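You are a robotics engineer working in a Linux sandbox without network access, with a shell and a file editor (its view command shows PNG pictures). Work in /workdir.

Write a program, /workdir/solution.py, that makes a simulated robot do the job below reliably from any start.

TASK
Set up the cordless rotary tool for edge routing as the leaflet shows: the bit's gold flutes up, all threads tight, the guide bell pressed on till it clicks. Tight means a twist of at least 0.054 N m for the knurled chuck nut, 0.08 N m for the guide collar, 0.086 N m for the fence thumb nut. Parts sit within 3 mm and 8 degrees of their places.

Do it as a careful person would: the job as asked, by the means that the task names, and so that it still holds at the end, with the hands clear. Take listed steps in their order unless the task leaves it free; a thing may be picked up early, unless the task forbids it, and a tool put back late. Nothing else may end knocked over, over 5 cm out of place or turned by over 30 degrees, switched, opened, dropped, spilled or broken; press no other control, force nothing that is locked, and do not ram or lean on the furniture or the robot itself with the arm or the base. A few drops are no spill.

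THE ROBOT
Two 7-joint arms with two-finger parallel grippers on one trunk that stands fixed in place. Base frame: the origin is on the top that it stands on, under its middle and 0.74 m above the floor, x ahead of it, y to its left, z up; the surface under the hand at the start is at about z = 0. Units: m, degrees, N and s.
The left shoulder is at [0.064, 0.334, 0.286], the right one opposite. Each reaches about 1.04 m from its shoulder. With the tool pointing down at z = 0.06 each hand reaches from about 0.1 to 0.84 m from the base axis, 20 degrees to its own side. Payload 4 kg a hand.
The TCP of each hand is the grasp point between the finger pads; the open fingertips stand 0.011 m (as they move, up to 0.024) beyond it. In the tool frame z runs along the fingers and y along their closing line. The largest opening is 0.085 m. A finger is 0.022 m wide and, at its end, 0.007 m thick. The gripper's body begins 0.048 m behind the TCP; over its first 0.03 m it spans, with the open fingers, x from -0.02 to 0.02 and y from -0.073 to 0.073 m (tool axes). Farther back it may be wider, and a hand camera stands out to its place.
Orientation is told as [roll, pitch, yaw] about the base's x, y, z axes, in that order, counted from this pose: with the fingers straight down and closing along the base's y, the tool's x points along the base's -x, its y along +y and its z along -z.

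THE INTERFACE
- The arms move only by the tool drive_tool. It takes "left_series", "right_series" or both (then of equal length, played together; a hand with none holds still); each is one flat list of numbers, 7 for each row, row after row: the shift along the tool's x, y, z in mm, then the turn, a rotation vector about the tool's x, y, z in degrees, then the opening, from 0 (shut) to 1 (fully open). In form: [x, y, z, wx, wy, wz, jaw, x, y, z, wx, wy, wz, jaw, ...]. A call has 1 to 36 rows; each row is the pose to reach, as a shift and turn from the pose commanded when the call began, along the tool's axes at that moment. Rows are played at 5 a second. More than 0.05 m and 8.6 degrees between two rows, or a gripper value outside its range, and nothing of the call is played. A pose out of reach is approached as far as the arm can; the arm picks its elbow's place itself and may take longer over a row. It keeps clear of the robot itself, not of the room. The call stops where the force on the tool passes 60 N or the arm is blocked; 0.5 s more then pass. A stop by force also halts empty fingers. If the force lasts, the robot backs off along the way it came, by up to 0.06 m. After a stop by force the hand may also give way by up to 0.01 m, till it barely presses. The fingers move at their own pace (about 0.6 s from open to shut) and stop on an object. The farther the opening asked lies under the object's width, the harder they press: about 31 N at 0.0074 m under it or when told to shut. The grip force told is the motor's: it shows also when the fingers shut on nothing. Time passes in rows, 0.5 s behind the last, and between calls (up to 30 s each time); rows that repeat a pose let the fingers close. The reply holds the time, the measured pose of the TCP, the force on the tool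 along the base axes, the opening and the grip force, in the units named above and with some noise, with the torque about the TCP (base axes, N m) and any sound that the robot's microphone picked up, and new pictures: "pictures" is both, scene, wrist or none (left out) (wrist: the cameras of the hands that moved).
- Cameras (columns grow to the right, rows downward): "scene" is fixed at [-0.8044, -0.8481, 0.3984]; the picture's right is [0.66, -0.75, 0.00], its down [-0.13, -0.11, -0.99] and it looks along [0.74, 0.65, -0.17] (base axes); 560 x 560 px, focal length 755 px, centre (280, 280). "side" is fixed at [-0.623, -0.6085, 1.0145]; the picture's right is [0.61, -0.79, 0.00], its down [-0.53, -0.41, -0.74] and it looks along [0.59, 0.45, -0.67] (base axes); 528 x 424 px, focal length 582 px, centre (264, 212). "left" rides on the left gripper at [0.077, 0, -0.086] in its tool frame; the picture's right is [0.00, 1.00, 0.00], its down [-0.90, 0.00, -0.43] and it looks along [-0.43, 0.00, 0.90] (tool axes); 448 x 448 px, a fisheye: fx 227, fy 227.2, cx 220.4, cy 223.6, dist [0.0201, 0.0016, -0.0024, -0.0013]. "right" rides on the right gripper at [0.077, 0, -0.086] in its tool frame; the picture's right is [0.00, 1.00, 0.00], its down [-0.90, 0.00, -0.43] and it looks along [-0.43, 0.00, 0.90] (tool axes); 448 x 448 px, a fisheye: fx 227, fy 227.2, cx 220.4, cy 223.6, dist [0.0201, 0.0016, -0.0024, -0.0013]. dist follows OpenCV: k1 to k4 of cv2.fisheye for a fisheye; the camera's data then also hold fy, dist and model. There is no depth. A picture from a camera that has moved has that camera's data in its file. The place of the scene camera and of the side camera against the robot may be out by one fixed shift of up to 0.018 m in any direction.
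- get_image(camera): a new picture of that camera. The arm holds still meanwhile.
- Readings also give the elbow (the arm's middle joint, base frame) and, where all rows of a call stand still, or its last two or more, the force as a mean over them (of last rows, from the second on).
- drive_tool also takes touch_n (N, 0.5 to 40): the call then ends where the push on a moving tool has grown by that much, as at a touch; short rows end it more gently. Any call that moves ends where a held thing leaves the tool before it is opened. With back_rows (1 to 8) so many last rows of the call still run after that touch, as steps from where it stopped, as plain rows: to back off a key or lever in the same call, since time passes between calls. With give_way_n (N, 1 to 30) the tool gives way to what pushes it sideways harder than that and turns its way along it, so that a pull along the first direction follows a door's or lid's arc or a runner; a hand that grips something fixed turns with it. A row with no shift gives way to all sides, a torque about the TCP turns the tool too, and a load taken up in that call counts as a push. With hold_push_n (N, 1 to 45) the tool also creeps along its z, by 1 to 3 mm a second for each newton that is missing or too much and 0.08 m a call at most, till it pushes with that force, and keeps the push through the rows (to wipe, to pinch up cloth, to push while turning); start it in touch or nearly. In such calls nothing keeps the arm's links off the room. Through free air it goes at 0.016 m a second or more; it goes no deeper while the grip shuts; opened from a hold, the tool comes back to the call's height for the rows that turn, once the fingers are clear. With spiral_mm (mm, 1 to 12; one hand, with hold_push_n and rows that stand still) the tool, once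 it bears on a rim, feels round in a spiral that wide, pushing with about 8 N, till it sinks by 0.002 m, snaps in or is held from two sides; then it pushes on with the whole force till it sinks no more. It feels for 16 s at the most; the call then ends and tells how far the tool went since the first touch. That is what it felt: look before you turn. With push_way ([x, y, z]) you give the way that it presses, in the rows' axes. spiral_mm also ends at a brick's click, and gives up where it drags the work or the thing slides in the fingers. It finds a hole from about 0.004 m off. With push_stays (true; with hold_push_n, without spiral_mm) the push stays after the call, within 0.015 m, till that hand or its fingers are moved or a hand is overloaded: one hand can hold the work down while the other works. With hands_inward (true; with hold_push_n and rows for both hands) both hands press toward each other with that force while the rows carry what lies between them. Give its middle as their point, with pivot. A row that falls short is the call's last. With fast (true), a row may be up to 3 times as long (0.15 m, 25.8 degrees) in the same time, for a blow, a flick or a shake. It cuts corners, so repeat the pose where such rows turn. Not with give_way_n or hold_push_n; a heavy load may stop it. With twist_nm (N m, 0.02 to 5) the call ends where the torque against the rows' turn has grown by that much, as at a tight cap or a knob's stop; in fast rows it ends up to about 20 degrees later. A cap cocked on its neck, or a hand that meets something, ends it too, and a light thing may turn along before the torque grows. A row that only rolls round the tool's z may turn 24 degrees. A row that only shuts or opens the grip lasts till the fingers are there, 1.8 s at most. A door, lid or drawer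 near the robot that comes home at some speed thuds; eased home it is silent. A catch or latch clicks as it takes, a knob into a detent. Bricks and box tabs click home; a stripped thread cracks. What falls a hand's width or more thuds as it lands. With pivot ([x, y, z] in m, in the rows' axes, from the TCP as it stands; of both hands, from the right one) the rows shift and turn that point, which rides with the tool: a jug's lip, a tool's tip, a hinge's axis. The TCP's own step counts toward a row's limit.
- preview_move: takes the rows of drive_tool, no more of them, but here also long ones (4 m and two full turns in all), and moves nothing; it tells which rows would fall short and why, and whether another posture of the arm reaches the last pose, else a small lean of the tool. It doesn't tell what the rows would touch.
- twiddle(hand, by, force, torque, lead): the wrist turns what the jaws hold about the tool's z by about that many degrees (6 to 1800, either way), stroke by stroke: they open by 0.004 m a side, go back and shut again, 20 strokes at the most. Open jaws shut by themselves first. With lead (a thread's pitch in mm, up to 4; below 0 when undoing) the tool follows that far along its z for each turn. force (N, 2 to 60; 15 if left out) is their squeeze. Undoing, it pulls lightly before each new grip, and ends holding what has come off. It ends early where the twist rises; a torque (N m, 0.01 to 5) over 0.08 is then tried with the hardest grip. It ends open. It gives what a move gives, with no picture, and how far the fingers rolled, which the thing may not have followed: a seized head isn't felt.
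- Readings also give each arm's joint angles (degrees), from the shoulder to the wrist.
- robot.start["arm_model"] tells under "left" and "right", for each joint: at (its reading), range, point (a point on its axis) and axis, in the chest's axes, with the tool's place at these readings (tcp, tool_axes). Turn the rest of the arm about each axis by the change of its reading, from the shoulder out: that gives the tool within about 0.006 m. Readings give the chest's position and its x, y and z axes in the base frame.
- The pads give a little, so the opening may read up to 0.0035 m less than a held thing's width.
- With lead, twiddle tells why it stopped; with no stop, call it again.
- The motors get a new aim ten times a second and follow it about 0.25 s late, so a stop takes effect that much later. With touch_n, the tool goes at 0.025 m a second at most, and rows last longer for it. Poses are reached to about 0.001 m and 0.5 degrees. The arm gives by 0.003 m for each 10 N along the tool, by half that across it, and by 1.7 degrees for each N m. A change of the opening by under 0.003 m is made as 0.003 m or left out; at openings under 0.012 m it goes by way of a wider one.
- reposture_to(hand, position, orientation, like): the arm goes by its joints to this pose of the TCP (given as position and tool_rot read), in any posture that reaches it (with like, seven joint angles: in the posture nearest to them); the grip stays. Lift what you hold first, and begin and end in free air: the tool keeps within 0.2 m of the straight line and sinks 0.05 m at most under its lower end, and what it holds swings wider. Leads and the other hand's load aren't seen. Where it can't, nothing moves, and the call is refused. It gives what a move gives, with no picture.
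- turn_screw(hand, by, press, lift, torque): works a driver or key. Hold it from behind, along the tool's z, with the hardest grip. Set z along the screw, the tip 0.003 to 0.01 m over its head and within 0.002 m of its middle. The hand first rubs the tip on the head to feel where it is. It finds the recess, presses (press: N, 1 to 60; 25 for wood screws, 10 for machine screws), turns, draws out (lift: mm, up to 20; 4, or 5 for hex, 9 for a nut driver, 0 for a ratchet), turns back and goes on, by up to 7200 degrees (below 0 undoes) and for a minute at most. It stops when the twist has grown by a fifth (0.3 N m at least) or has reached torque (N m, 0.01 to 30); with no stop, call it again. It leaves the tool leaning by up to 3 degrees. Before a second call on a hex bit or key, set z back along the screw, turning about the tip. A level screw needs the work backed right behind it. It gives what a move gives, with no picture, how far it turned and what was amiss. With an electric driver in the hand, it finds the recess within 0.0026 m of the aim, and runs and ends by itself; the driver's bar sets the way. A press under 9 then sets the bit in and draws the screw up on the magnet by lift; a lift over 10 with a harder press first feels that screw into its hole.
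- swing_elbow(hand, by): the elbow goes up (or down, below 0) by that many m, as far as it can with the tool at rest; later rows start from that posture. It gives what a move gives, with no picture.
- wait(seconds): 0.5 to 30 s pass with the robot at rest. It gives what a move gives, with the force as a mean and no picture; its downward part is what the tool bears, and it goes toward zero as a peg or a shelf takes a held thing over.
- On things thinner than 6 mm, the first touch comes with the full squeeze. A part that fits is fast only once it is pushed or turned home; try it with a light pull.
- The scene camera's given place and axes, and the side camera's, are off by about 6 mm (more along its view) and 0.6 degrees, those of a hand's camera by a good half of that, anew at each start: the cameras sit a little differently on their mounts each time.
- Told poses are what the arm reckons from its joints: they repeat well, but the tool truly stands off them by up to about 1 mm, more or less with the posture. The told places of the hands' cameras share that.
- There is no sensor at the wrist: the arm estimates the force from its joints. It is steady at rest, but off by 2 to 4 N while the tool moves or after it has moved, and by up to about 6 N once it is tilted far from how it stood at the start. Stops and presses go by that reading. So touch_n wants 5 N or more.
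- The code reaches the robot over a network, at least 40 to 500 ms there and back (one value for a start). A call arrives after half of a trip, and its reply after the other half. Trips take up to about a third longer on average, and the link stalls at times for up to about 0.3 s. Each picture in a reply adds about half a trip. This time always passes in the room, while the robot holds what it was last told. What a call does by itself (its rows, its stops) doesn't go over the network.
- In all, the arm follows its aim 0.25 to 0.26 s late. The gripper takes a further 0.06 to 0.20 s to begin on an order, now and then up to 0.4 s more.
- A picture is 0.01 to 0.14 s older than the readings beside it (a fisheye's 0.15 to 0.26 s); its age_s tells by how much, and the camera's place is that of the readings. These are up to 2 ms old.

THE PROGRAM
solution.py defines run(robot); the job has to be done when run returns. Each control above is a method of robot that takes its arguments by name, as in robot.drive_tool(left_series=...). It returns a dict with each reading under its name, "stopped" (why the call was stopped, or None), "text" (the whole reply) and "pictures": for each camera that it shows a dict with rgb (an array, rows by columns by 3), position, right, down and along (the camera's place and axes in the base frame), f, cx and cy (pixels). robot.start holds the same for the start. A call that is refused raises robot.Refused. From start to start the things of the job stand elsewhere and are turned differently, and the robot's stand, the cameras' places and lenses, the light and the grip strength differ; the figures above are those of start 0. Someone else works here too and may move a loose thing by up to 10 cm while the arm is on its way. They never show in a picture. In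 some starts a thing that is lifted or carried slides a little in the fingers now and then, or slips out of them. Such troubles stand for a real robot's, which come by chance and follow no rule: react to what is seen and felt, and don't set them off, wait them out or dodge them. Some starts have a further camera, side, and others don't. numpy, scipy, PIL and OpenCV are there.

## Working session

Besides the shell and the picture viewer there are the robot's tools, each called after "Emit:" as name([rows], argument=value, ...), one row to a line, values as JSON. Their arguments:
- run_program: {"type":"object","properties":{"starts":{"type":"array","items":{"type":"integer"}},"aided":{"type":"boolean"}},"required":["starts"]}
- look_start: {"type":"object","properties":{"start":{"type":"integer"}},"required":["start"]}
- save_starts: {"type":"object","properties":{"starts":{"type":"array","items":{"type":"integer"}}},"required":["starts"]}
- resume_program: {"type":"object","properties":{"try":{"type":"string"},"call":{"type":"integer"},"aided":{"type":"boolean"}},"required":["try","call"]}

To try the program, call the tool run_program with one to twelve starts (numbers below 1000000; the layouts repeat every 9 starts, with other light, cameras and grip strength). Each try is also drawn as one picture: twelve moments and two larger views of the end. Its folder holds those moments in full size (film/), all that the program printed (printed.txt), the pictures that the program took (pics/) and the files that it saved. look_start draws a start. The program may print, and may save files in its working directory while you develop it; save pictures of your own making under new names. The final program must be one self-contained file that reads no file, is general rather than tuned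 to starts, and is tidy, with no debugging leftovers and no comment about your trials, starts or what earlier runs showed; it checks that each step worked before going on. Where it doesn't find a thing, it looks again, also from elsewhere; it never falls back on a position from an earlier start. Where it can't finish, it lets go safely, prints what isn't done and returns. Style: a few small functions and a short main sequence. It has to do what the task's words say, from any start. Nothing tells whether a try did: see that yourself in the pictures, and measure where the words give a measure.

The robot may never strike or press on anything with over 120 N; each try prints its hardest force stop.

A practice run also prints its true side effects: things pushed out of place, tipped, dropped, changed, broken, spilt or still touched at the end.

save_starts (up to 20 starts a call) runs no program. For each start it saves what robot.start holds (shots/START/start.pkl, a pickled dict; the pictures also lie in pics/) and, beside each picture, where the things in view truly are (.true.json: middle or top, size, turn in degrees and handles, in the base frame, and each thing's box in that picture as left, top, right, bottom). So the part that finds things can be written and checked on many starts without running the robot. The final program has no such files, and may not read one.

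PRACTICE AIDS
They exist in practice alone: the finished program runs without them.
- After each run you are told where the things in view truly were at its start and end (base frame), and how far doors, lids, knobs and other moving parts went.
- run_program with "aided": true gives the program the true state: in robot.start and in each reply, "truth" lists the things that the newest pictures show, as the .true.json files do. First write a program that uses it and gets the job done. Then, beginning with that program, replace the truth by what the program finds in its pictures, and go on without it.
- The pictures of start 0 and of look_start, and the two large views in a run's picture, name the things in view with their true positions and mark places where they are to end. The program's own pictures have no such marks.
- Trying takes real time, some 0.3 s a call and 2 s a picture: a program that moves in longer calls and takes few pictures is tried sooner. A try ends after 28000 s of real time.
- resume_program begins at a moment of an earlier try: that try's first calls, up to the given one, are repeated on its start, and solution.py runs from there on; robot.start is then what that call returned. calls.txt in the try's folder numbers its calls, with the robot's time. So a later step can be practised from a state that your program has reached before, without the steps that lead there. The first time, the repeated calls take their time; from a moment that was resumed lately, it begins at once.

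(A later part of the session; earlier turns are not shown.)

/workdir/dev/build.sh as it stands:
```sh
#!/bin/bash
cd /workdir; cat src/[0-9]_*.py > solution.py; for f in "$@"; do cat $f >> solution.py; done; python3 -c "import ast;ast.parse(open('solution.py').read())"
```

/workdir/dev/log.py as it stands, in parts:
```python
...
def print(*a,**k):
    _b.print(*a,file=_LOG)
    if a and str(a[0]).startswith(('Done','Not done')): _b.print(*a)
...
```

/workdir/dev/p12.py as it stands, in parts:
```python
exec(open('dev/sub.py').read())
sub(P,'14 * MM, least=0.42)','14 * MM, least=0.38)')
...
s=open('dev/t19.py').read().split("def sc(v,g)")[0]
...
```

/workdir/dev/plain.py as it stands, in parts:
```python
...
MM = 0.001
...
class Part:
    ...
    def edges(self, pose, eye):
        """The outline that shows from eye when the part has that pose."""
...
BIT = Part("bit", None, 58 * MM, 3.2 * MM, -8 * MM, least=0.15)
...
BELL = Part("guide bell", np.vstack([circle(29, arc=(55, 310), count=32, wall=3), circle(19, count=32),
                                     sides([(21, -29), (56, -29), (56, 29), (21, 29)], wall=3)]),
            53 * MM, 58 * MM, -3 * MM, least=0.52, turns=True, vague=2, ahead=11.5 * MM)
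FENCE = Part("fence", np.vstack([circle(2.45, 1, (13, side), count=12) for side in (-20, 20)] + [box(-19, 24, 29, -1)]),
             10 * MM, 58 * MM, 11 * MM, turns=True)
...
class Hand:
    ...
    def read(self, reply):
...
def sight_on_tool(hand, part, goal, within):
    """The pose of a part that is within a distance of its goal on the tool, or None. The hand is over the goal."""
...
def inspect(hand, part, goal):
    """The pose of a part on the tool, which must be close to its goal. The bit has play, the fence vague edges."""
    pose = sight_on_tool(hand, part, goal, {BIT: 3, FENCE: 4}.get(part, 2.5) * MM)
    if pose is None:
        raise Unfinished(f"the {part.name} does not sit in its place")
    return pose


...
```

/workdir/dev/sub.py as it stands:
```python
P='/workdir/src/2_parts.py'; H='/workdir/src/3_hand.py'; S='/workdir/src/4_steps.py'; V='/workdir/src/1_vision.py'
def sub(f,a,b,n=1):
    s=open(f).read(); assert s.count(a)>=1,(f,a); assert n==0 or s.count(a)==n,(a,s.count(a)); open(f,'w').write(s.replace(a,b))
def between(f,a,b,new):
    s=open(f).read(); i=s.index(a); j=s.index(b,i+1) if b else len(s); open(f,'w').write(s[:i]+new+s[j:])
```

```bash
cd /workdir; cat > dev/t31.py <<'E'
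import glob,re,numpy as np,collections
R=collections.defaultdict(list)
num=lambda s:np.array([float(x) for x in s.split()])
for f in sorted(glob.glob('runs/0[5-8]*/log.txt')):
    if int(f[5:8])<57: continue
    for l in open(f):
        m=re.match(r'  tri (.*?) \[(.*?)\] guess \[(.*?)\] mount',l)
        if not m: continue
        p,g=num(m[2]),num(m[3])
        if g[2]>150 and m[1]!='tool shaft':
            R[m[1]].append((*(p-g)[:4],f))
for k,v in R.items():
    a=np.array([x[:4] for x in v],float); n=np.linalg.norm(a[:,:3],axis=1)
    print(k,len(a),'mean',a.mean(0).round(2),'sd',a.std(0).round(2),'top norms',np.sort(n)[-6:].round(2))
    for i in np.argsort(n)[-3:]: print('    ',a[i].round(2),v[i][4])
E
python3 dev/t31.py
```

```text
collet 83 mean [ 0.03  0.14 -0.54  0.  ] sd [0.24 0.24 2.09 0.  ] top norms [7.36 7.42 7.7  7.96 8.05 8.67]
     [-0.06 -0.13 -7.96  0.  ] runs/083_start118/log.txt
     [ 0.08  0.32 -8.04  0.  ] runs/083_start121/log.txt
     [ 0.36  0.25 -8.66  0.  ] runs/083_start118/log.txt
chuck nut 146 mean [ 0.13  0.08 -0.26  0.  ] sd [0.45 0.47 0.37 0.  ] top norms [1.43 1.45 1.47 1.48 1.51 1.6 ]
     [-0.35  1.44 -0.02  0.  ] runs/074_start85/log.txt
     [ 1.51 -0.08  0.    0.  ] runs/079_start97/log.txt
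     [ 0.7   1.44 -0.06  0.  ] runs/063_start57/log.txt
guide collar 73 mean [-0.09 -0.01 -0.03  0.  ] sd [0.26 0.22 0.39 0.  ] top norms [0.76 0.85 0.86 0.91 0.93 1.39]
     [-0.69  0.33  0.49  0.  ] runs/074_start92/log.txt
     [ 0.26 -0.11 -0.89  0.  ] runs/074_start87/log.txt
     [ 0.57  0.08 -1.26  0.  ] runs/083_start123/log.txt
guide bell 71 mean [-0.22 -0.47  0.92 -0.39] sd [0.22 0.34 0.52 0.51] top norms [1.98 2.01 2.09 2.14 2.17 2.44]
     [-0.45 -1.08  1.79 -0.36] runs/074_start92/log.txt
     [-0.47 -1.15  1.78 -0.14] runs/074_start91/log.txt
     [-0.53 -0.97  2.17  2.06] runs/079_start99/log.txt
fence 75 mean [ 0.29 -1.2  -0.03 -0.04] sd [0.32 0.55 0.14 0.28] top norms [2.09 2.16 2.38 2.39 2.62 2.73]
     [ 0.62 -2.31 -0.03  0.34] runs/063_start67/log.txt
     [ 0.7  -2.52 -0.17  0.33] runs/063_start67/log.txt
     [ 0.73 -2.57 -0.54  0.12] runs/063_start67/log.txt
thumb nut 140 mean [ 0.16 -0.06 -0.06  0.  ] sd [0.51 0.42 0.77 0.  ] top norms [1.54 1.54 1.56 1.89 5.01 6.12]
     [ 1.54  1.02 -0.41  0.  ] runs/079_start103/log.txt
     [ 0.07 -0.57 -4.98  0.  ] runs/066_start78/log.txt
     [ 0.12 -0.45 -6.1   0.  ] runs/066_start78/log.txt
```

```bash
cd /workdir; python3 - <<'E'
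exec(open('dev/sub.py').read())
sub(S,'''    """The pose of a part on the tool, which must be close to its goal. The bit has play, the fence vague edges."""
    pose = sight_on_tool(hand, part, goal, {BIT: 3, FENCE: 4}.get(part, 2.5) * MM)''',
'''    """The pose of a part on the tool, which must be near its goal. The bit has play, bell and fence vague edges."""
    pose = sight_on_tool(hand, part, goal, {BIT: 3, BELL: 4, FENCE: 4}.get(part, 2.5) * MM)''')
E
cat > dev/t32.py <<'E'
import glob,re,numpy as np,collections
R=collections.defaultdict(list); B=[];C=[]
num=lambda s:np.array([float(x) for x in s.split()])
for f in sorted(glob.glob('runs/0[5-8]*/log.txt')):
    if int(f[5:8])<57: continue
    for l in open(f):
        m=re.match(r'\s*SCORE (\S+) (\S+) (\S+)',l)
        if m: R[m[1],m[2]].append((float(m[3]),f[5:18]))
        m=re.match(r'\s*flutes \[(.*?)\] guess \[(.*?)\]',l)
        if m and num(m[2])[2]>150: B.append((np.linalg.norm((num(m[1])-num(m[2]))[:2]),f[5:18]))
        m=re.match(r'  tri collet \[(.*?)\] guess \[(.*?)\] mount',l)
        if m and num(m[2])[2]>150: C.append((np.linalg.norm((num(m[1])-num(m[2]))[:3]).round(2),f[5:18]))
for k,v in sorted(R.items()):
    v.sort(); print(k,len(v),[x[0] for x in v[:8]],'med',v[len(v)//2][0])
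print('bit',[(round(a,2),b) for a,b in sorted(B)[-6:]]); print('collet',[(float(a),b) for a,b in sorted(C)[-14:]])
E
python3 dev/t32.py; sed -n 80,100p dev/log.py
```

```text
('chuck_nut', 'calibrate') 265 [0.03, 0.06, 0.1, 0.11, 0.12, 0.12, 0.13, 0.14] med 0.27
('chuck_nut', 'check_hold') 105 [0.04, 0.05, 0.1, 0.13, 0.14, 0.16, 0.17, 0.18] med 0.36
('chuck_nut', 'pick') 23 [0.1, 0.2, 0.21, 0.32, 0.33, 0.33, 0.33, 0.33] med 0.37
('chuck_nut', 'pick_standing') 91 [0.1, 0.16, 0.19, 0.19, 0.21, 0.23, 0.24, 0.24] med 0.36
('chuck_nut', 'sight_on_tool') 126 [-0.4, -0.36, -0.35, -0.34, -0.31, -0.31, -0.31, -0.31] med 0.29
('chuck_nut', 'take') 60 [0.08, 0.11, 0.12, 0.13, 0.16, 0.16, 0.16, 0.17] med 0.36
('collet', 'check_hold') 117 [0.07, 0.08, 0.09, 0.11, 0.17, 0.18, 0.2, 0.2] med 0.33
('collet', 'pick') 37 [0.19, 0.19, 0.21, 0.22, 0.22, 0.22, 0.22, 0.22] med 0.28
('collet', 'pick_standing') 98 [0.15, 0.15, 0.18, 0.18, 0.18, 0.18, 0.18, 0.19] med 0.27
('collet', 'sight_on_tool') 126 [0.21, 0.24, 0.26, 0.27, 0.28, 0.29, 0.29, 0.3] med 0.39
('collet', 'take') 68 [0.07, 0.12, 0.16, 0.17, 0.21, 0.21, 0.22, 0.22] med 0.28
('fence', 'pick') 31 [-0.45, -0.44, 0.3, 0.34, 0.35, 0.37, 0.37, 0.37] med 0.38
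('fence', 'pick_standing') 119 [-0.49, -0.49, 0.33, 0.33, 0.34, 0.34, 0.35, 0.35] med 0.38
('fence', 'sight_on_tool') 140 [-0.53, -0.46, -0.45, -0.45, -0.45, -0.42, -0.41, -0.37] med 0.32
('fence', 'take') 81 [-0.54, -0.52, -0.43, 0.3, 0.31, 0.33, 0.33, 0.34] med 0.38
('guide_bell', 'pick') 22 [0.24, 0.27, 0.28, 0.28, 0.28, 0.29, 0.3, 0.3] med 0.32
('guide_bell', 'pick_standing') 84 [0.21, 0.24, 0.24, 0.24, 0.25, 0.25, 0.25, 0.26] med 0.31
('guide_bell', 'sight_on_tool') 114 [-0.59, -0.55, -0.51, -0.49, -0.46, -0.44, -0.41, -0.39] med 0.18
('guide_bell', 'take') 53 [0.31, 0.32, 0.32, 0.33, 0.33, 0.33, 0.33, 0.34] med 0.36
('guide_collar', 'check_hold') 107 [0.21, 0.23, 0.24, 0.25, 0.26, 0.29, 0.29, 0.3] med 0.41
('guide_collar', 'pick') 22 [0.27, 0.31, 0.33, 0.36, 0.37, 0.38, 0.38, 0.39] med 0.4
('guide_collar', 'pick_standing') 96 [-0.48, -0.48, -0.47, -0.47, -0.46, -0.45, -0.45, -0.45] med 0.37
('guide_collar', 'sight_on_tool') 110 [-0.51, -0.44, -0.43, -0.42, 0.04, 0.07, 0.08, 0.09] med 0.25
('guide_collar', 'take') 56 [-0.44, 0.1, 0.2, 0.27, 0.27, 0.27, 0.28, 0.29] med 0.39
('thumb_nut', 'check_hold') 198 [0.03, 0.04, 0.06, 0.12, 0.13, 0.14, 0.15, 0.15] med 0.25
('thumb_nut', 'pick') 51 [-0.43, -0.4, 0.19, 0.2, 0.23, 0.24, 0.25, 0.27] med 0.39
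('thumb_nut', 'pick_standing') 581 [-0.36, -0.32, 0.13, 0.13, 0.14, 0.16, 0.17, 0.17] med 0.41
('thumb_nut', 'sight_on_tool') 224 [-0.36, -0.35, -0.33, -0.33, -0.3, -0.29, -0.24, -0.23] med 0.36
('thumb_nut', 'take') 137 [-0.46, -0.38, -0.07, -0.06, 0.05, 0.15, 0.17, 0.17] med 0.37
('tool_shaft', 'calibrate') 285 [0.13, 0.19, 0.23, 0.25, 0.27, 0.27, 0.27, 0.27] med 0.37
bit [(np.float64(0.72), '057_start55/l'), (np.float64(0.73), '074_start90/l'), (np.float64(0.73), '057_start48/l'), (np.float64(0.76), '063_start64/l'), (np.float64(0.81), '082_start116/'), (np.float64(0.92), '057_start50/l')]
collet [(0.83, '063_start57/l'), (1.04, '065_start73/l'), (1.07, '057_start50/l'), (1.07, '083_start122/'), (1.11, '079_start101/'), (1.13, '063_start62/l'), (1.14, '065_start79/l'), (1.17, '065_start78/l'), (7.36, '083_start121/'), (7.42, '083_start122/'), (7.7, '083_start122/'), (7.96, '083_start118/'), (8.05, '083_start121/'), (8.67, '083_start118/')]
        while f and len(n)<9: n.append(f.f_code.co_name); f=f.f_back
        print('    SCORE',p.name.replace(' ','_'),next((x for x in('check_hold','take','sight_on_tool','calibrate','pick_standing') if x in n),'?'),'%.2f'%(r[1]-p.least))
_wrap(G,'spot',_score)
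_wrap(Hand,'grip',lambda r,h,o:o or print('  shut',h.width,_mm(h.position),h.force))
def _peek(h,*a):
    h.robot.get_image(camera=h.side)
_free=plan_set_down
def plan_set_down(h,*a):
    _peek(h); return _free(h,*a)
def _save(name,*objs):
    _pk.dump([{k:v for k,v in o.__dict__.items() if k not in('robot','reply')} if isinstance(o,(Hand,Bench)) else o for o in objs],open(name+'.state','wb'))
def _load(f,*objs):
    s=_pk.load(open(f,'rb'))
    for h,d in zip(objs,s): h.__dict__.update(d)
    return s[len(objs):]
_as=assemble
def assemble(l,r,b):
    for s in _as(l,r,b):
        print('== #%d t'%_N[0],max(l.reply['t'],r.reply['t']),'real',round(_time.time()-_T0))
        if _BENCH[0]: _save('s%d'%_N[0],l,r,_BENCH[0])
        yield s
```

```bash
cd /workdir; dev/build.sh; awk 'length>120' solution.py; rm -rf src_v11; cp -r src src_v11; tail -16 solution.py; md5sum solution.py
```

```text
        hand.rise(0.35)
    except (Unfinished, hand.robot.Refused) as trouble:
        print(f"The {hand.side} hand stays where it is: {trouble}.")


def run(robot):
    left, right, bench = Hand(robot, "left"), Hand(robot, "right"), Bench()
    step = None
    try:
        for step in assemble(left, right, bench):
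            print(f"Step: {step}")
        print("Done: the tool is set up for edge routing.")
    except (Unfinished, robot.Refused) as trouble:
        print(f"Not done: {step}, and the steps after it ({trouble}).")
    for hand in (left, right):
        withdraw(hand, bench)
7b7cdd7a6685bc23302dd0121b9d8c19  solution.py
```

Emit:
run_program(starts=[138,139,140,141,142,143,144,145,146,147,148,149])

```text
start 138: the program ran to its end; ended at 1328 s after 644 calls; force stops 0; side effects: none; picture: runs/085_start138/film.png
truly, at the start (base frame, m): collet middle [0.155, 0.08, 0.023], turned -90.0 degrees; fluted trimming bit middle [0.155, 0.13, 0.041], turned -90.0 degrees; edge fence middle [0.266, -0.3, 0.009], turned -76.0 degrees; knurled chuck nut middle [0.161, 0.157, 0.023], turned -94.0 degrees; guide collar middle [0.064, 0.118, 0.017], turned -86.0 degrees; guide bell middle [0.132, -0.179, 0.036], turned -94.0 degrees; fence thumb nut middle [0.058, -0.206, 0.007], turned -110.0 degrees; fence thumb nut middle [-0.011, -0.187, 0.007], turned -78.0 degrees; edge guide leaflet middle [0.295, 0.155, 0.133], turned -91.0 degrees; sander leaflet middle [0.339, -0.65, 0.133], turned -90.0 degrees; cordless rotary tool middle [0.125, -0.05, 0.087], turned -90.0 degrees; worn sanding sleeve middle [0.125, -0.74, 0.117], turned -90.0 degrees; scrap tray middle [0.115, -0.52, 0.015], turned -90.0 degrees
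truly, at the end (base frame, m): edge fence middle [0.126, -0.082, 0.215], turned -88.0 degrees; knurled chuck nut middle [0.125, -0.05, 0.169], turned -32.0 degrees; guide collar middle [0.125, -0.05, 0.158], turned -130.0 degrees; guide bell middle [0.125, -0.064, 0.189], turned -89.0 degrees; fence thumb nut middle [0.106, -0.096, 0.223], turned 19.0 degrees; fence thumb nut middle [0.146, -0.095, 0.223], turned -57.0 degrees; cordless rotary tool middle [0.125, -0.05, 0.087], turned -89.0 degrees; edge guide leaflet middle [0.295, 0.155, 0.133], turned -91.0 degrees; new rubber drum middle [0.145, -0.91, 0.03], turned -90.0 degrees; sander leaflet middle [0.339, -0.65, 0.133], turned -90.0 degrees
Step: finding the tool
Step: collet
Step: bit
Step: chuck nut
Step: guide collar
Trying again: the guide collar is not where it should be.
Step: guide bell
Step: fence
Step: first thumb nut
Step: second thumb nut
Done: the tool is set up for edge routing.

start 139: the program ran to its end; ended at 1366 s after 659 calls; force stops 0; side effects: none; picture: runs/085_start139/film.png
truly, at the start (base frame, m): collet middle [0.155, 0.13, 0.023], turned -90.0 degrees; fluted trimming bit middle [0.155, 0.18, 0.041], turned -90.0 degrees; edge fence middle [0.256, -0.209, 0.009], turned -95.0 degrees; knurled chuck nut middle [0.141, 0.235, 0.023], turned -90.0 degrees; guide collar middle [0.034, 0.123, 0.017], turned -96.0 degrees; guide bell middle [0.15, -0.155, 0.036], turned -111.0 degrees; fence thumb nut middle [0.008, -0.13, 0.007], turned -104.0 degrees; fence thumb nut middle [0.014, -0.088, 0.007], turned -81.0 degrees; edge guide leaflet middle [0.333, 0.119, 0.133], turned -91.0 degrees; cordless rotary tool middle [0.125, 0.0, 0.087], turned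 -90.0 degrees; sander leaflet middle [0.339, -0.6, 0.133], turned -90.0 degrees
truly, at the end (base frame, m): edge fence middle [0.125, -0.031, 0.215], turned -89.0 degrees; knurled chuck nut middle [0.125, 0.0, 0.169], turned -113.0 degrees; guide bell middle [0.125, -0.013, 0.189], turned -90.0 degrees; fence thumb nut middle [0.145, -0.045, 0.223], turned -127.0 degrees; fence thumb nut middle [0.105, -0.045, 0.223], turned -75.0 degrees; cordless rotary tool middle [0.125, 0.0, 0.087], turned -90.0 degrees; worn sanding sleeve middle [0.125, -0.69, 0.117], turned -90.0 degrees; edge guide leaflet middle [0.333, 0.119, 0.133], turned -91.0 degrees; new rubber drum middle [0.145, -0.86, 0.03], turned -90.0 degrees
Step: finding the tool
Step: collet
Step: bit
Step: chuck nut
Step: guide collar
Step: guide bell
Step: fence
Trying again: the fence has been moved.
Step: first thumb nut
Step: second thumb nut
Done: the tool is set up for edge routing.

start 140: the program ran to its end; ended at 1828 s after 908 calls; force stops 0; side effects: none; picture: runs/085_start140/film.png
truly, at the start (base frame, m): collet middle [0.155, 0.08, 0.023], turned -90.0 degrees; fluted trimming bit middle [0.155, 0.13, 0.041], turned -90.0 degrees; edge fence middle [0.228, -0.331, 0.009], turned -72.0 degrees; knurled chuck nut middle [0.165, 0.177, 0.023], turned -88.0 degrees; guide collar middle [0.087, 0.149, 0.017], turned -114.0 degrees; guide bell middle [0.211, -0.179, 0.036], turned -99.0 degrees; fence thumb nut middle [0.012, -0.135, 0.007], turned -110.0 degrees; fence thumb nut middle [0.05, -0.111, 0.007], turned -95.0 degrees; edge guide leaflet middle [0.307, 0.139, 0.133], turned -85.0 degrees; sander leaflet middle [0.339, -0.65, 0.133], turned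 -90.0 degrees; cordless rotary tool middle [0.125, -0.05, 0.087], turned -90.0 degrees; scrap tray middle [0.115, -0.52, 0.015], turned -90.0 degrees
truly, at the end (base frame, m): fluted trimming bit middle [0.125, -0.05, 0.183], turned -76.0 degrees; edge fence middle [0.124, -0.081, 0.215], turned -90.0 degrees; knurled chuck nut middle [0.125, -0.05, 0.169], turned -72.0 degrees; guide collar middle [0.125, -0.05, 0.158], turned -113.0 degrees; guide bell middle [0.125, -0.063, 0.189], turned -90.0 degrees; fence thumb nut middle [0.145, -0.095, 0.223], turned -123.0 degrees; fence thumb nut middle [0.105, -0.095, 0.223], turned -120.0 degrees; cordless rotary tool middle [0.125, -0.05, 0.087], turned -90.0 degrees; worn sanding sleeve middle [0.125, -0.74, 0.117], turned -90.0 degrees; edge guide leaflet middle [0.307, 0.139, 0.133], turned -85.0 degrees; new rubber drum middle [0.145, -0.91, 0.03], turned -90.0 degrees; sander leaflet middle [0.339, -0.65, 0.133], turned -90.0 degrees
Step: finding the tool
Step: collet
Step: bit
Step: chuck nut
Step: guide collar
Step: guide bell
Trying again: the guide bell slipped out of the fingers.
Trying again: something is in the way beside the guide bell.
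Trying again: something is in the way beside the guide bell.
Step: fence
Step: first thumb nut
Step: second thumb nut
Done: the tool is set up for edge routing.

start 141: the program ran to its end; ended at 1579 s after 703 calls; force stops 0; side effects: none; picture: runs/085_start141/film.png
truly, at the start (base frame, m): collet middle [0.155, 0.08, 0.023], turned -90.0 degrees; fluted trimming bit middle [0.155, 0.13, 0.041], turned -90.0 degrees; edge fence middle [0.16, -0.338, 0.009], turned -104.0 degrees; knurled chuck nut middle [0.164, 0.19, 0.023], turned -85.0 degrees; guide collar middle [0.01, 0.093, 0.017], turned -103.0 degrees; guide bell middle [0.227, -0.228, 0.036], turned -114.0 degrees; fence thumb nut middle [0.088, -0.151, 0.007], turned -123.0 degrees; fence thumb nut middle [-0.045, -0.201, 0.007], turned -107.0 degrees; edge guide leaflet middle [0.311, 0.096, 0.133], turned -87.0 degrees; sander leaflet middle [0.339, -0.65, 0.133], turned -90.0 degrees; cordless rotary tool middle [0.125, -0.05, 0.087], turned -90.0 degrees; worn sanding sleeve middle [0.125, -0.74, 0.117], turned -90.0 degrees
truly, at the end (base frame, m): edge fence middle [0.126, -0.082, 0.215], turned -89.0 degrees; knurled chuck nut middle [0.125, -0.05, 0.169], turned -129.0 degrees; guide collar middle [0.125, -0.05, 0.158], turned -20.0 degrees; guide bell middle [0.125, -0.063, 0.189], turned -89.0 degrees; fence thumb nut middle [0.146, -0.095, 0.223], turned -31.0 degrees; fence thumb nut middle [0.106, -0.095, 0.223], turned -114.0 degrees; cordless rotary tool middle [0.125, -0.05, 0.087], turned -89.0 degrees; worn sanding sleeve middle [0.125, -0.74, 0.117], turned -90.0 degrees; edge guide leaflet middle [0.311, 0.096, 0.133], turned -87.0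 degrees; new rubber drum middle [0.145, -0.91, 0.03], turned -90.0 degrees; sander leaflet middle [0.339, -0.65, 0.133], turned -90.0 degrees
Step: finding the tool
Step: collet
Step: bit
Step: chuck nut
Step: guide collar
Trying again: the guide collar is not where it should be.
Step: guide bell
Step: fence
Step: first thumb nut
Step: second thumb nut
Done: the tool is set up for edge routing.

start 142: the program ran to its end; ended at 1639 s after 727 calls; force stops 0; side effects: none; picture: runs/085_start142/film.png
truly, at the start (base frame, m): collet middle [0.155, 0.08, 0.023], turned -90.0 degrees; fluted trimming bit middle [0.155, 0.13, 0.041], turned -90.0 degrees; edge fence middle [0.29, -0.298, 0.009], turned -112.0 degrees; knurled chuck nut middle [0.164, 0.167, 0.023], turned -89.0 degrees; guide collar middle [0.091, 0.151, 0.017], turned -86.0 degrees; guide bell middle [0.173, -0.202, 0.036], turned -92.0 degrees; fence thumb nut middle [0.058, -0.183, 0.007], turned -91.0 degrees; fence thumb nut middle [0.024, -0.252, 0.007], turned -70.0 degrees; edge guide leaflet middle [0.313, 0.086, 0.133], turned -82.0 degrees; sander leaflet middle [0.339, -0.65, 0.133], turned -90.0 degrees; cordless rotary tool middle [0.125, -0.05, 0.087], turned -90.0 degrees; scrap tray middle [0.115, -0.52, 0.015], turned -90.0 degrees
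truly, at the end (base frame, m): fluted trimming bit middle [0.125, -0.05, 0.183], turned -89.0 degrees; edge fence middle [0.126, -0.082, 0.215], turned -89.0 degrees; knurled chuck nut middle [0.125, -0.05, 0.169], turned -42.0 degrees; guide collar middle [0.125, -0.05, 0.158], turned -86.0 degrees; guide bell middle [0.125, -0.064, 0.189], turned -89.0 degrees; fence thumb nut middle [0.146, -0.095, 0.223], turned -49.0 degrees; fence thumb nut middle [0.106, -0.095, 0.223], turned -127.0 degrees; cordless rotary tool middle [0.125, -0.05, 0.087], turned -89.0 degrees; worn sanding sleeve middle [0.125, -0.74, 0.117], turned -90.0 degrees; edge guide leaflet middle [0.313, 0.086, 0.133], turned -82.0 degrees; new rubber drum middle [0.145, -0.91, 0.03], turned -90.0 degrees; sander leaflet middle [0.339, -0.65, 0.133], turned -90.0 degrees
Step: finding the tool
Step: collet
Step: bit
Step: chuck nut
Step: guide collar
Step: guide bell
Step: fence
Step: first thumb nut
Trying again: the thumb nut has been moved.
Step: second thumb nut
Done: the tool is set up for edge routing.

start 143: the program ran to its end; ended at 1288 s after 610 calls; force stops 0; side effects: none; picture: runs/085_start143/film.png
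truly, at the start (base frame, m): collet middle [0.155, 0.08, 0.023], turned -90.0 degrees; fluted trimming bit middle [0.155, 0.13, 0.041], turned -90.0 degrees; edge fence middle [0.28, -0.203, 0.009], turned -76.0 degrees; knurled chuck nut middle [0.148, 0.156, 0.023], turned -91.0 degrees; guide collar middle [0.055, 0.103, 0.017], turned -70.0 degrees; guide bell middle [0.178, -0.221, 0.036], turned -92.0 degrees; fence thumb nut middle [0.093, -0.186, 0.007], turned -108.0 degrees; fence thumb nut middle [-0.025, -0.122, 0.007], turned -112.0 degrees; edge guide leaflet middle [0.303, 0.159, 0.133], turned -96.0 degrees; cordless rotary tool middle [0.125, -0.05, 0.087], turned -90.0 degrees
truly, at the end (base frame, m): edge fence middle [0.124, -0.082, 0.215], turned -91.0 degrees; knurled chuck nut middle [0.125, -0.05, 0.169], turned 29.0 degrees; guide collar middle [0.125, -0.05, 0.158], turned -9.0 degrees; guide bell middle [0.125, -0.063, 0.189], turned -91.0 degrees; fence thumb nut middle [0.104, -0.095, 0.223], turned 175.0 degrees; fence thumb nut middle [0.144, -0.095, 0.223], turned -129.0 degrees; cordless rotary tool middle [0.125, -0.05, 0.087], turned -89.0 degrees; edge guide leaflet middle [0.303, 0.159, 0.133], turned -96.0 degrees; new rubber drum middle [0.145, -0.91, 0.03], turned -90.0 degrees; sander leaflet middle [0.339, -0.65, 0.133], turned -90.0 degrees
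Step: finding the tool
Step: collet
Step: bit
Step: chuck nut
Step: guide collar
Step: guide bell
Step: fence
Step: first thumb nut
Step: second thumb nut
Done: the tool is set up for edge routing.

start 144: the program ran to its end; ended at 1414 s after 760 calls; force stops 0; side effects: none; picture: runs/085_start144/film.png
truly, at the start (base frame, m): collet middle [0.155, 0.08, 0.023], turned -90.0 degrees; fluted trimming bit middle [0.155, 0.13, 0.041], turned -90.0 degrees; edge fence middle [0.3, -0.306, 0.009], turned -117.0 degrees; knurled chuck nut middle [0.166, 0.168, 0.023], turned -89.0 degrees; guide collar middle [0.065, 0.132, 0.017], turned -57.0 degrees; guide bell middle [0.162, -0.203, 0.036], turned -87.0 degrees; fence thumb nut middle [0.037, -0.115, 0.007], turned -107.0 degrees; fence thumb nut middle [0.08, -0.207, 0.007], turned -65.0 degrees; edge guide leaflet middle [0.311, 0.076, 0.133], turned -97.0 degrees; cordless rotary tool middle [0.125, -0.05, 0.087], turned -90.0 degrees
truly, at the end (base frame, m): edge fence middle [0.123, -0.082, 0.215], turned -92.0 degrees; guide collar middle [0.125, -0.05, 0.158], turned -83.0 degrees; guide bell middle [0.124, -0.063, 0.189], turned -93.0 degrees; fence thumb nut middle [0.103, -0.094, 0.223], turned -93.0 degrees; fence thumb nut middle [0.143, -0.096, 0.223], turned -11.0 degrees; cordless rotary tool middle [0.125, -0.05, 0.087], turned -90.0 degrees; worn sanding sleeve middle [0.125, -0.74, 0.117], turned -90.0 degrees; edge guide leaflet middle [0.311, 0.076, 0.133], turned -97.0 degrees; new rubber drum middle [0.145, -0.91, 0.03], turned -90.0 degrees; sander leaflet middle [0.339, -0.65, 0.133], turned -90.0 degrees
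Step: finding the tool
Step: collet
Step: bit
Step: chuck nut
Step: guide collar
Step: guide bell
Step: fence
Trying again: the fence slipped out of the fingers.
Trying again: the fence slipped out of the fingers.
Step: first thumb nut
Trying again: the thumb nut slipped out of the fingers.
Step: second thumb nut
Done: the tool is set up for edge routing.

start 145: the program ran to its end; ended at 12517 s after 9504 calls; force stops 0; side effects: none; picture: runs/085_start145/film.png
truly, at the start (base frame, m): collet middle [0.155, 0.08, 0.023], turned -90.0 degrees; fluted trimming bit middle [0.155, 0.13, 0.041], turned -90.0 degrees; edge fence middle [0.268, -0.243, 0.009], turned -59.0 degrees; knurled chuck nut middle [0.163, 0.188, 0.023], turned -95.0 degrees; guide collar middle [0.079, 0.12, 0.017], turned -119.0 degrees; guide bell middle [0.17, -0.224, 0.036], turned -68.0 degrees; fence thumb nut middle [0.081, -0.196, 0.007], turned -103.0 degrees; fence thumb nut middle [0.027, -0.14, 0.007], turned -103.0 degrees; edge guide leaflet middle [0.341, 0.106, 0.133], turned -88.0 degrees; sander leaflet middle [0.339, -0.65, 0.133], turned -90.0 degrees; cordless rotary tool middle [0.125, -0.05, 0.087], turned -90.0 degrees
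truly, at the end (base frame, m): edge fence middle [0.248, -0.223, 0.009], turned -52.0 degrees; guide collar middle [0.125, -0.05, 0.158], turned -153.0 degrees; guide bell middle [0.125, -0.063, 0.189], turned -90.0 degrees; fence thumb nut middle [0.081, -0.196, 0.007], turned -103.0 degrees; fence thumb nut middle [0.027, -0.14, 0.007], turned -103.0 degrees; worn sanding sleeve middle [0.125, -0.74, 0.117], turned -90.0 degrees; cordless rotary tool middle [0.125, -0.05, 0.087], turned -90.0 degrees; new rubber drum middle [0.145, -0.91, 0.03], turned -90.0 degrees; edge guide leaflet middle [0.341, 0.106, 0.133], turned -88.0 degrees; sander leaflet middle [0.339, -0.65, 0.133], turned -90.0 degrees
Step: finding the tool
Step: collet
Trying again: the views of the collet disagree.
Step: bit
Step: chuck nut
Step: guide collar
Step: guide bell
Step: fence
Trying again: the fence will not go in.
Trying again: the fence will not go in.
Trying again: the fence will not go in.
Trying again: the fence slipped out of the fingers.
Trying again: the fence will not go in.
Trying again: the fence will not go in.
Trying again: the fence will not go in.
Trying again: the fence will not go in.
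Trying again: the fence will not go in.
Trying again: the fence will not go in.
Trying again: the fence will not go in.
Trying again: the fence will not go in.
Trying again: the fence will not go in.
Trying again: the fence will not go in.
Trying again: the fence will not go in.
Trying again: the fence will not go in.
Not done: fence, and the steps after it (the fence could not be put in its place).

start 146: the program ran to its end; ended at 1512 s after 741 calls; force stops 0; side effects: none; picture: runs/085_start146/film.png
truly, at the start (base frame, m): collet middle [0.155, 0.08, 0.023], turned -90.0 degrees; fluted trimming bit middle [0.155, 0.13, 0.041], turned -90.0 degrees; edge fence middle [0.26, -0.335, 0.009], turned -70.0 degrees; knurled chuck nut middle [0.153, 0.166, 0.023], turned -100.0 degrees; guide collar middle [0.029, 0.106, 0.017], turned -91.0 degrees; guide bell middle [0.272, -0.203, 0.036], turned -94.0 degrees; fence thumb nut middle [0.129, -0.213, 0.007], turned -98.0 degrees; fence thumb nut middle [-0.029, -0.251, 0.007], turned -72.0 degrees; edge guide leaflet middle [0.301, 0.15, 0.133], turned -93.0 degrees; cordless rotary tool middle [0.125, -0.05, 0.087], turned -90.0 degrees; sander leaflet middle [0.339, -0.65, 0.133], turned -90.0 degrees; scrap tray middle [0.115, -0.52, 0.015], turned -90.0 degrees
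truly, at the end (base frame, m): edge fence middle [0.124, -0.082, 0.215], turned -90.0 degrees; guide collar middle [0.125, -0.05, 0.158], turned 26.0 degrees; guide bell middle [0.125, -0.064, 0.189], turned -91.0 degrees; fence thumb nut middle [0.144, -0.095, 0.223], turned 143.0 degrees; fence thumb nut middle [0.104, -0.095, 0.223], turned -79.0 degrees; cordless rotary tool middle [0.125, -0.05, 0.087], turned -89.0 degrees; edge guide leaflet middle [0.301, 0.15, 0.133], turned -93.0 degrees; new rubber drum middle [0.145, -0.91, 0.03], turned -90.0 degrees; sander leaflet middle [0.339, -0.65, 0.133], turned -90.0 degrees
Step: finding the tool
Step: collet
Step: bit
Step: chuck nut
Step: guide collar
Trying again: the guide collar is not where it should be.
Step: guide bell
Step: fence
Step: first thumb nut
Step: second thumb nut
Done: the tool is set up for edge routing.

start 147: the program ran to its end; ended at 1491 s after 642 calls; force stops 0; side effects: none; picture: runs/085_start147/film.png
truly, at the start (base frame, m): collet middle [0.155, 0.08, 0.023], turned -90.0 degrees; fluted trimming bit middle [0.155, 0.13, 0.041], turned -90.0 degrees; edge fence middle [0.266, -0.3, 0.009], turned -76.0 degrees; knurled chuck nut middle [0.161, 0.157, 0.023], turned -94.0 degrees; guide collar middle [0.064, 0.118, 0.017], turned -86.0 degrees; guide bell middle [0.132, -0.179, 0.036], turned -94.0 degrees; fence thumb nut middle [0.058, -0.206, 0.007], turned -110.0 degrees; fence thumb nut middle [-0.011, -0.187, 0.007], turned -78.0 degrees; edge guide leaflet middle [0.295, 0.155, 0.133], turned -91.0 degrees; sander leaflet middle [0.339, -0.65, 0.133], turned -90.0 degrees; cordless rotary tool middle [0.125, -0.05, 0.087], turned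 -90.0 degrees; scrap tray middle [0.115, -0.52, 0.015], turned -90.0 degrees; worn sanding sleeve middle [0.125, -0.74, 0.117], turned -90.0 degrees
truly, at the end (base frame, m): edge fence middle [0.125, -0.082, 0.215], turned -89.0 degrees; knurled chuck nut middle [0.125, -0.05, 0.169], turned -33.0 degrees; guide collar middle [0.125, -0.05, 0.158], turned -84.0 degrees; guide bell middle [0.125, -0.063, 0.189], turned -89.0 degrees; fence thumb nut middle [0.145, -0.095, 0.223], turned 7.0 degrees; fence thumb nut middle [0.105, -0.095, 0.223], turned -82.0 degrees; cordless rotary tool middle [0.125, -0.05, 0.087], turned -89.0 degrees; worn sanding sleeve middle [0.125, -0.74, 0.117], turned -90.0 degrees; edge guide leaflet middle [0.295, 0.155, 0.133], turned -91.0 degrees; new rubber drum middle [0.145, -0.91, 0.03], turned -90.0 degrees; sander leaflet middle [0.339, -0.65, 0.133], turned -90.0 degrees
Step: finding the tool
Step: collet
Step: bit
Step: chuck nut
Step: guide collar
Trying again: the guide collar is not where it should be.
Step: guide bell
Step: fence
Step: first thumb nut
Step: second thumb nut
Done: the tool is set up for edge routing.

start 148: the program ran to its end; ended at 1290 s after 622 calls; force stops 0; side effects: none; picture: runs/085_start148/film.png
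truly, at the start (base frame, m): fluted trimming bit middle [0.155, 0.18, 0.041], turned -90.0 degrees; edge fence middle [0.256, -0.209, 0.009], turned -95.0 degrees; knurled chuck nut middle [0.141, 0.235, 0.023], turned -90.0 degrees; guide collar middle [0.034, 0.123, 0.017], turned -96.0 degrees; guide bell middle [0.15, -0.155, 0.036], turned -111.0 degrees; fence thumb nut middle [0.008, -0.13, 0.007], turned -103.0 degrees; fence thumb nut middle [0.014, -0.088, 0.007], turned -81.0 degrees; edge guide leaflet middle [0.333, 0.119, 0.133], turned -91.0 degrees; cordless rotary tool middle [0.125, 0.0, 0.087], turned -90.0 degrees
truly, at the end (base frame, m): edge fence middle [0.125, -0.032, 0.215], turned -90.0 degrees; guide collar middle [0.125, 0.0, 0.158], turned -52.0 degrees; guide bell middle [0.125, -0.014, 0.189], turned -90.0 degrees; fence thumb nut middle [0.145, -0.045, 0.223], turned -139.0 degrees; fence thumb nut middle [0.105, -0.045, 0.223], turned -74.0 degrees; cordless rotary tool middle [0.125, 0.0, 0.087], turned -89.0 degrees; worn sanding sleeve middle [0.125, -0.69, 0.117], turned -90.0 degrees; edge guide leaflet middle [0.333, 0.119, 0.133], turned -91.0 degrees; new rubber drum middle [0.145, -0.86, 0.03], turned -90.0 degrees
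Step: finding the tool
Step: collet
Step: bit
Step: chuck nut
Step: guide collar
Step: guide bell
Step: fence
Step: first thumb nut
Step: second thumb nut
Done: the tool is set up for edge routing.

start 149: the program ran to its end; ended at 1324 s after 641 calls; force stops 0; side effects: none; picture: runs/085_start149/film.png
truly, at the start (base frame, m): collet middle [0.155, 0.08, 0.023], turned -90.0 degrees; fluted trimming bit middle [0.155, 0.13, 0.041], turned -90.0 degrees; edge fence middle [0.228, -0.331, 0.009], turned -72.0 degrees; knurled chuck nut middle [0.165, 0.177, 0.023], turned -88.0 degrees; guide collar middle [0.087, 0.149, 0.017], turned -114.0 degrees; guide bell middle [0.211, -0.179, 0.036], turned -99.0 degrees; fence thumb nut middle [0.012, -0.135, 0.007], turned -110.0 degrees; fence thumb nut middle [0.05, -0.111, 0.007], turned -95.0 degrees; edge guide leaflet middle [0.307, 0.139, 0.133], turned -85.0 degrees; cordless rotary tool middle [0.125, -0.05, 0.087], turned -90.0 degrees; sander leaflet middle [0.339, -0.65, 0.133], turned -90.0 degrees
truly, at the end (base frame, m): edge fence middle [0.125, -0.082, 0.215], turned -91.0 degrees; knurled chuck nut middle [0.125, -0.05, 0.169], turned -74.0 degrees; guide collar middle [0.125, -0.05, 0.158], turned -115.0 degrees; guide bell middle [0.125, -0.064, 0.189], turned -91.0 degrees; fence thumb nut middle [0.144, -0.096, 0.223], turned -119.0 degrees; fence thumb nut middle [0.104, -0.095, 0.223], turned -122.0 degrees; cordless rotary tool middle [0.125, -0.05, 0.087], turned -91.0 degrees; edge guide leaflet middle [0.307, 0.139, 0.133], turned -85.0 degrees; new rubber drum middle [0.145, -0.91, 0.03], turned -90.0 degrees; sander leaflet middle [0.339, -0.65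, 0.133], turned -90.0 degrees
Step: finding the tool
Step: collet
Step: bit
Step: chuck nut
Step: guide collar
Step: guide bell
Step: fence
Step: first thumb nut
Step: second thumb nut
Done: the tool is set up for edge routing.
```

```bash
cd /workdir; ls runs/085_start145/pics | grep png | sed -n 30,100p | tr '\n' ' '; echo; grep -v "drive_tool\|wait" runs/085_start145/calls.txt | awk '$1>300 && $1<1100' | cut -c1-60 | tr '\n' ';'
```

```text
139_right.png 147_right.png 159_right.png 163_right.png 172_right.png 1743_left.png 1746_left.png 1753_left.png 1756_left.png 1761_left.png 1768_left.png 176_right.png 1775_left.png 185_right.png 188_right.png 194_right.png 207_right.png 215_right.png 2285_left.png 2288_left.png 2295_left.png 2298_left.png 2303_left.png 230_right.png 2312_left.png 2320_left.png 2325_left.png 2328_left.png 2331_left.png 2334_left.png 2342_left.png 2345_left.png 234_right.png 2352_left.png 2355_left.png 2360_left.png 2367_left.png 2374_left.png 243_right.png 246_right.png 255_right.png 258_right.png 263_right.png 273_right.png 281_right.png 2863_left.png 2866_left.png 2874_left.png 2877_left.png 2882_left.png 2890_left.png 2897_left.png 307_right.png 311_right.png 319_right.png 322_right.png 329_right.png 332_right.png 337_right.png 3446_left.png 3449_left.png 3456_left.png 3459_left.png 3464_left.png 3475_left.png 3482_left.png 349_right.png 356_right.png 378_right.png 381_right.png 389_right.png 
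308 499.6 s get_image;309 499.9 s preview_move;315 507.1 s get_image;328 577.8 s twiddle;330 590.6 s twiddle;335 598.7 s get_image;338 602.4 s get_image;340 605.4 s reposture_to;341 609.5 s reposture_to;342 616.0 s reposture_to;343 618.0 s reposture_to;345 619.3 s get_image;346 621.4 s reposture_to;347 627.9 s reposture_to;348 628.0 s preview_move;353 633.3 s get_image;356 636.5 s get_image;359 639.6 s get_image;362 642.8 s get_image;365 645.9 s get_image;366 646.3 s preview_move;368 647.4 s preview_move;372 650.8 s get_image;375 653.5 s get_image;376 658.6 s preview_move;377 658.8 s preview_move;382 664.4 s get_image;385 668.1 s get_image;390 673.4 s get_image;398 686.6 s get_image;399 687.0 s preview_move;406 695.0 s get_image;438 736.2 s get_image;441 740.0 s get_image;442 740.3 s preview_move;444 741.5 s preview_move;449 746.3 s get_image;452 749.0 s get_image;453 766.4 s preview_move;454 766.5 s preview_move;459 772.2 s get_image;462 776.0 s get_image;467 781.2 s get_image;475 792.7 s get_image;476 793.1 s preview_move;482 801.0 s get_image;998 1461.8 s preview_move;999 1462.0 s preview_move;1011 1481.4 s preview_move;1014 1483.8 s preview_move;1019 1489.9 s get_image;1022 1492.6 s get_image;1023 1508.9 s preview_move;1024 1509.1 s preview_move;1029 1515.0 s get_image;1032 1518.8 s get_image;1037 1524.3 s get_image;1048 1539.3 s get_image;1049 1539.8 s preview_move;1055 1547.9 s get_image;
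```

View /workdir/runs/085_start145/film.png

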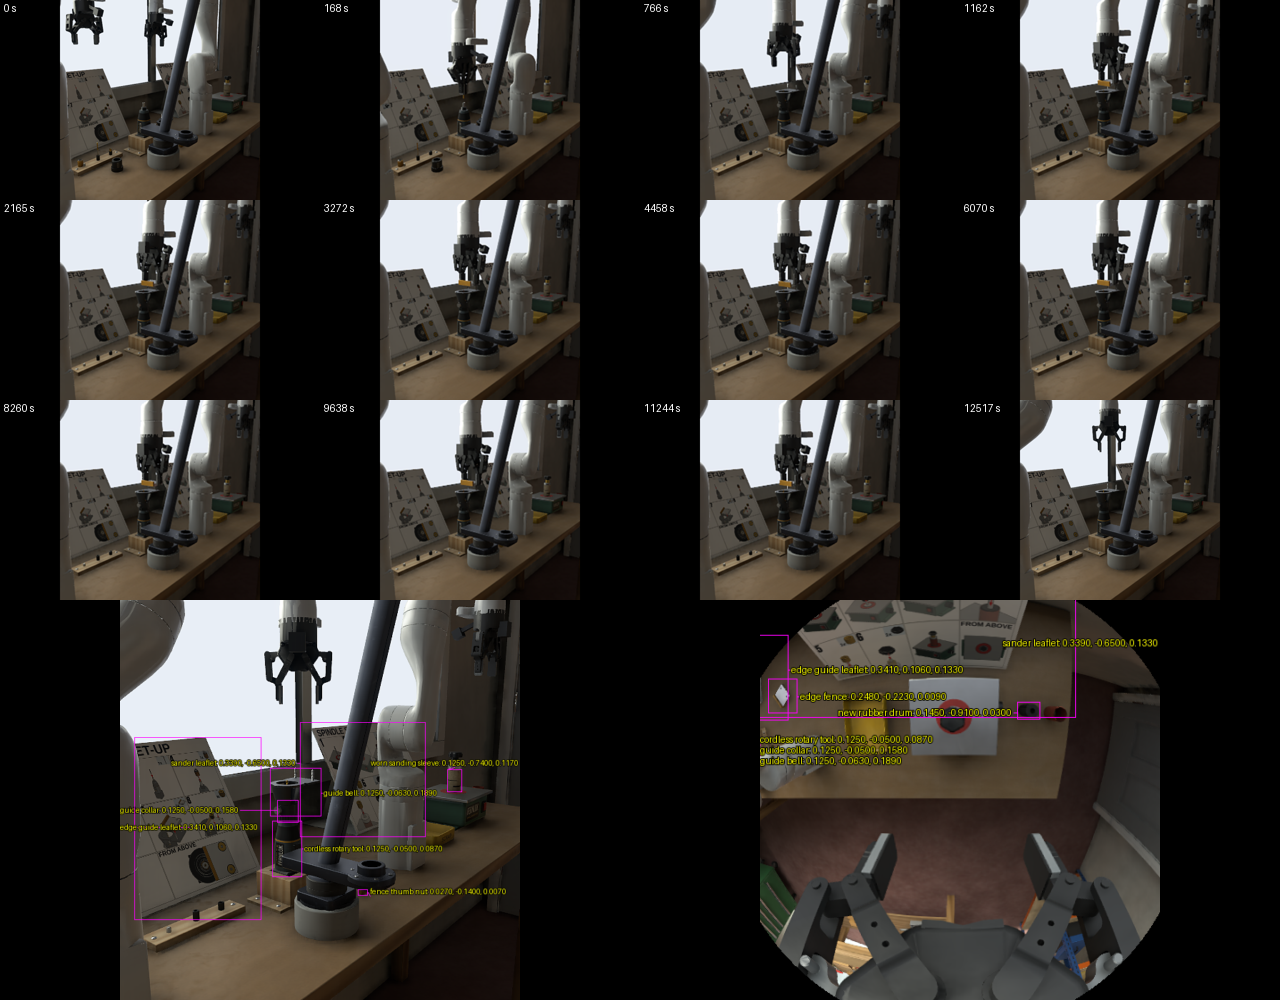

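```bash
cd /workdir; ls runs/085_start145/pics | grep left.png | sort -n | head -32 | tr '\n' ' '; sed -n 474,500p runs/085_start145/calls.txt | cut -c1-200
```

```text
000_left.png 397_left.png 400_left.png 403_left.png 407_left.png 410_left.png 417_left.png 420_left.png 427_left.png 430_left.png 435_left.png 444_left.png 452_left.png 485_left.png 488_left.png 496_left.png 499_left.png 507_left.png 510_left.png 515_left.png 523_left.png 530_left.png 1079_left.png 1082_left.png 1090_left.png 1093_left.png 1098_left.png 1109_left.png 1116_left.png 1743_left.png 1746_left.png 1753_left.png 474 792.5 s wait
475 792.7 s get_image
476 793.1 s preview_move
477 794.5 s drive_tool
478 796.7 s drive_tool
479 798.2 s drive_tool
480 799.8 s drive_tool
481 800.9 s wait
482 801.0 s get_image
483 802.1 s drive_tool
484 803.1 s drive_tool
485 804.3 s drive_tool
486 805.5 s drive_tool
487 806.8 s drive_tool
488 808.0 s drive_tool
489 810.0 s drive_tool
490 811.6 s drive_tool
491 812.5 s drive_tool
492 813.3 s drive_tool
493 814.5 s drive_tool
494 815.7 s drive_tool
495 817.0 s drive_tool
496 818.2 s drive_tool
497 820.1 s drive_tool
498 821.6 s drive_tool
499 822.4 s drive_tool
500 823.2 s drive_tool
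```

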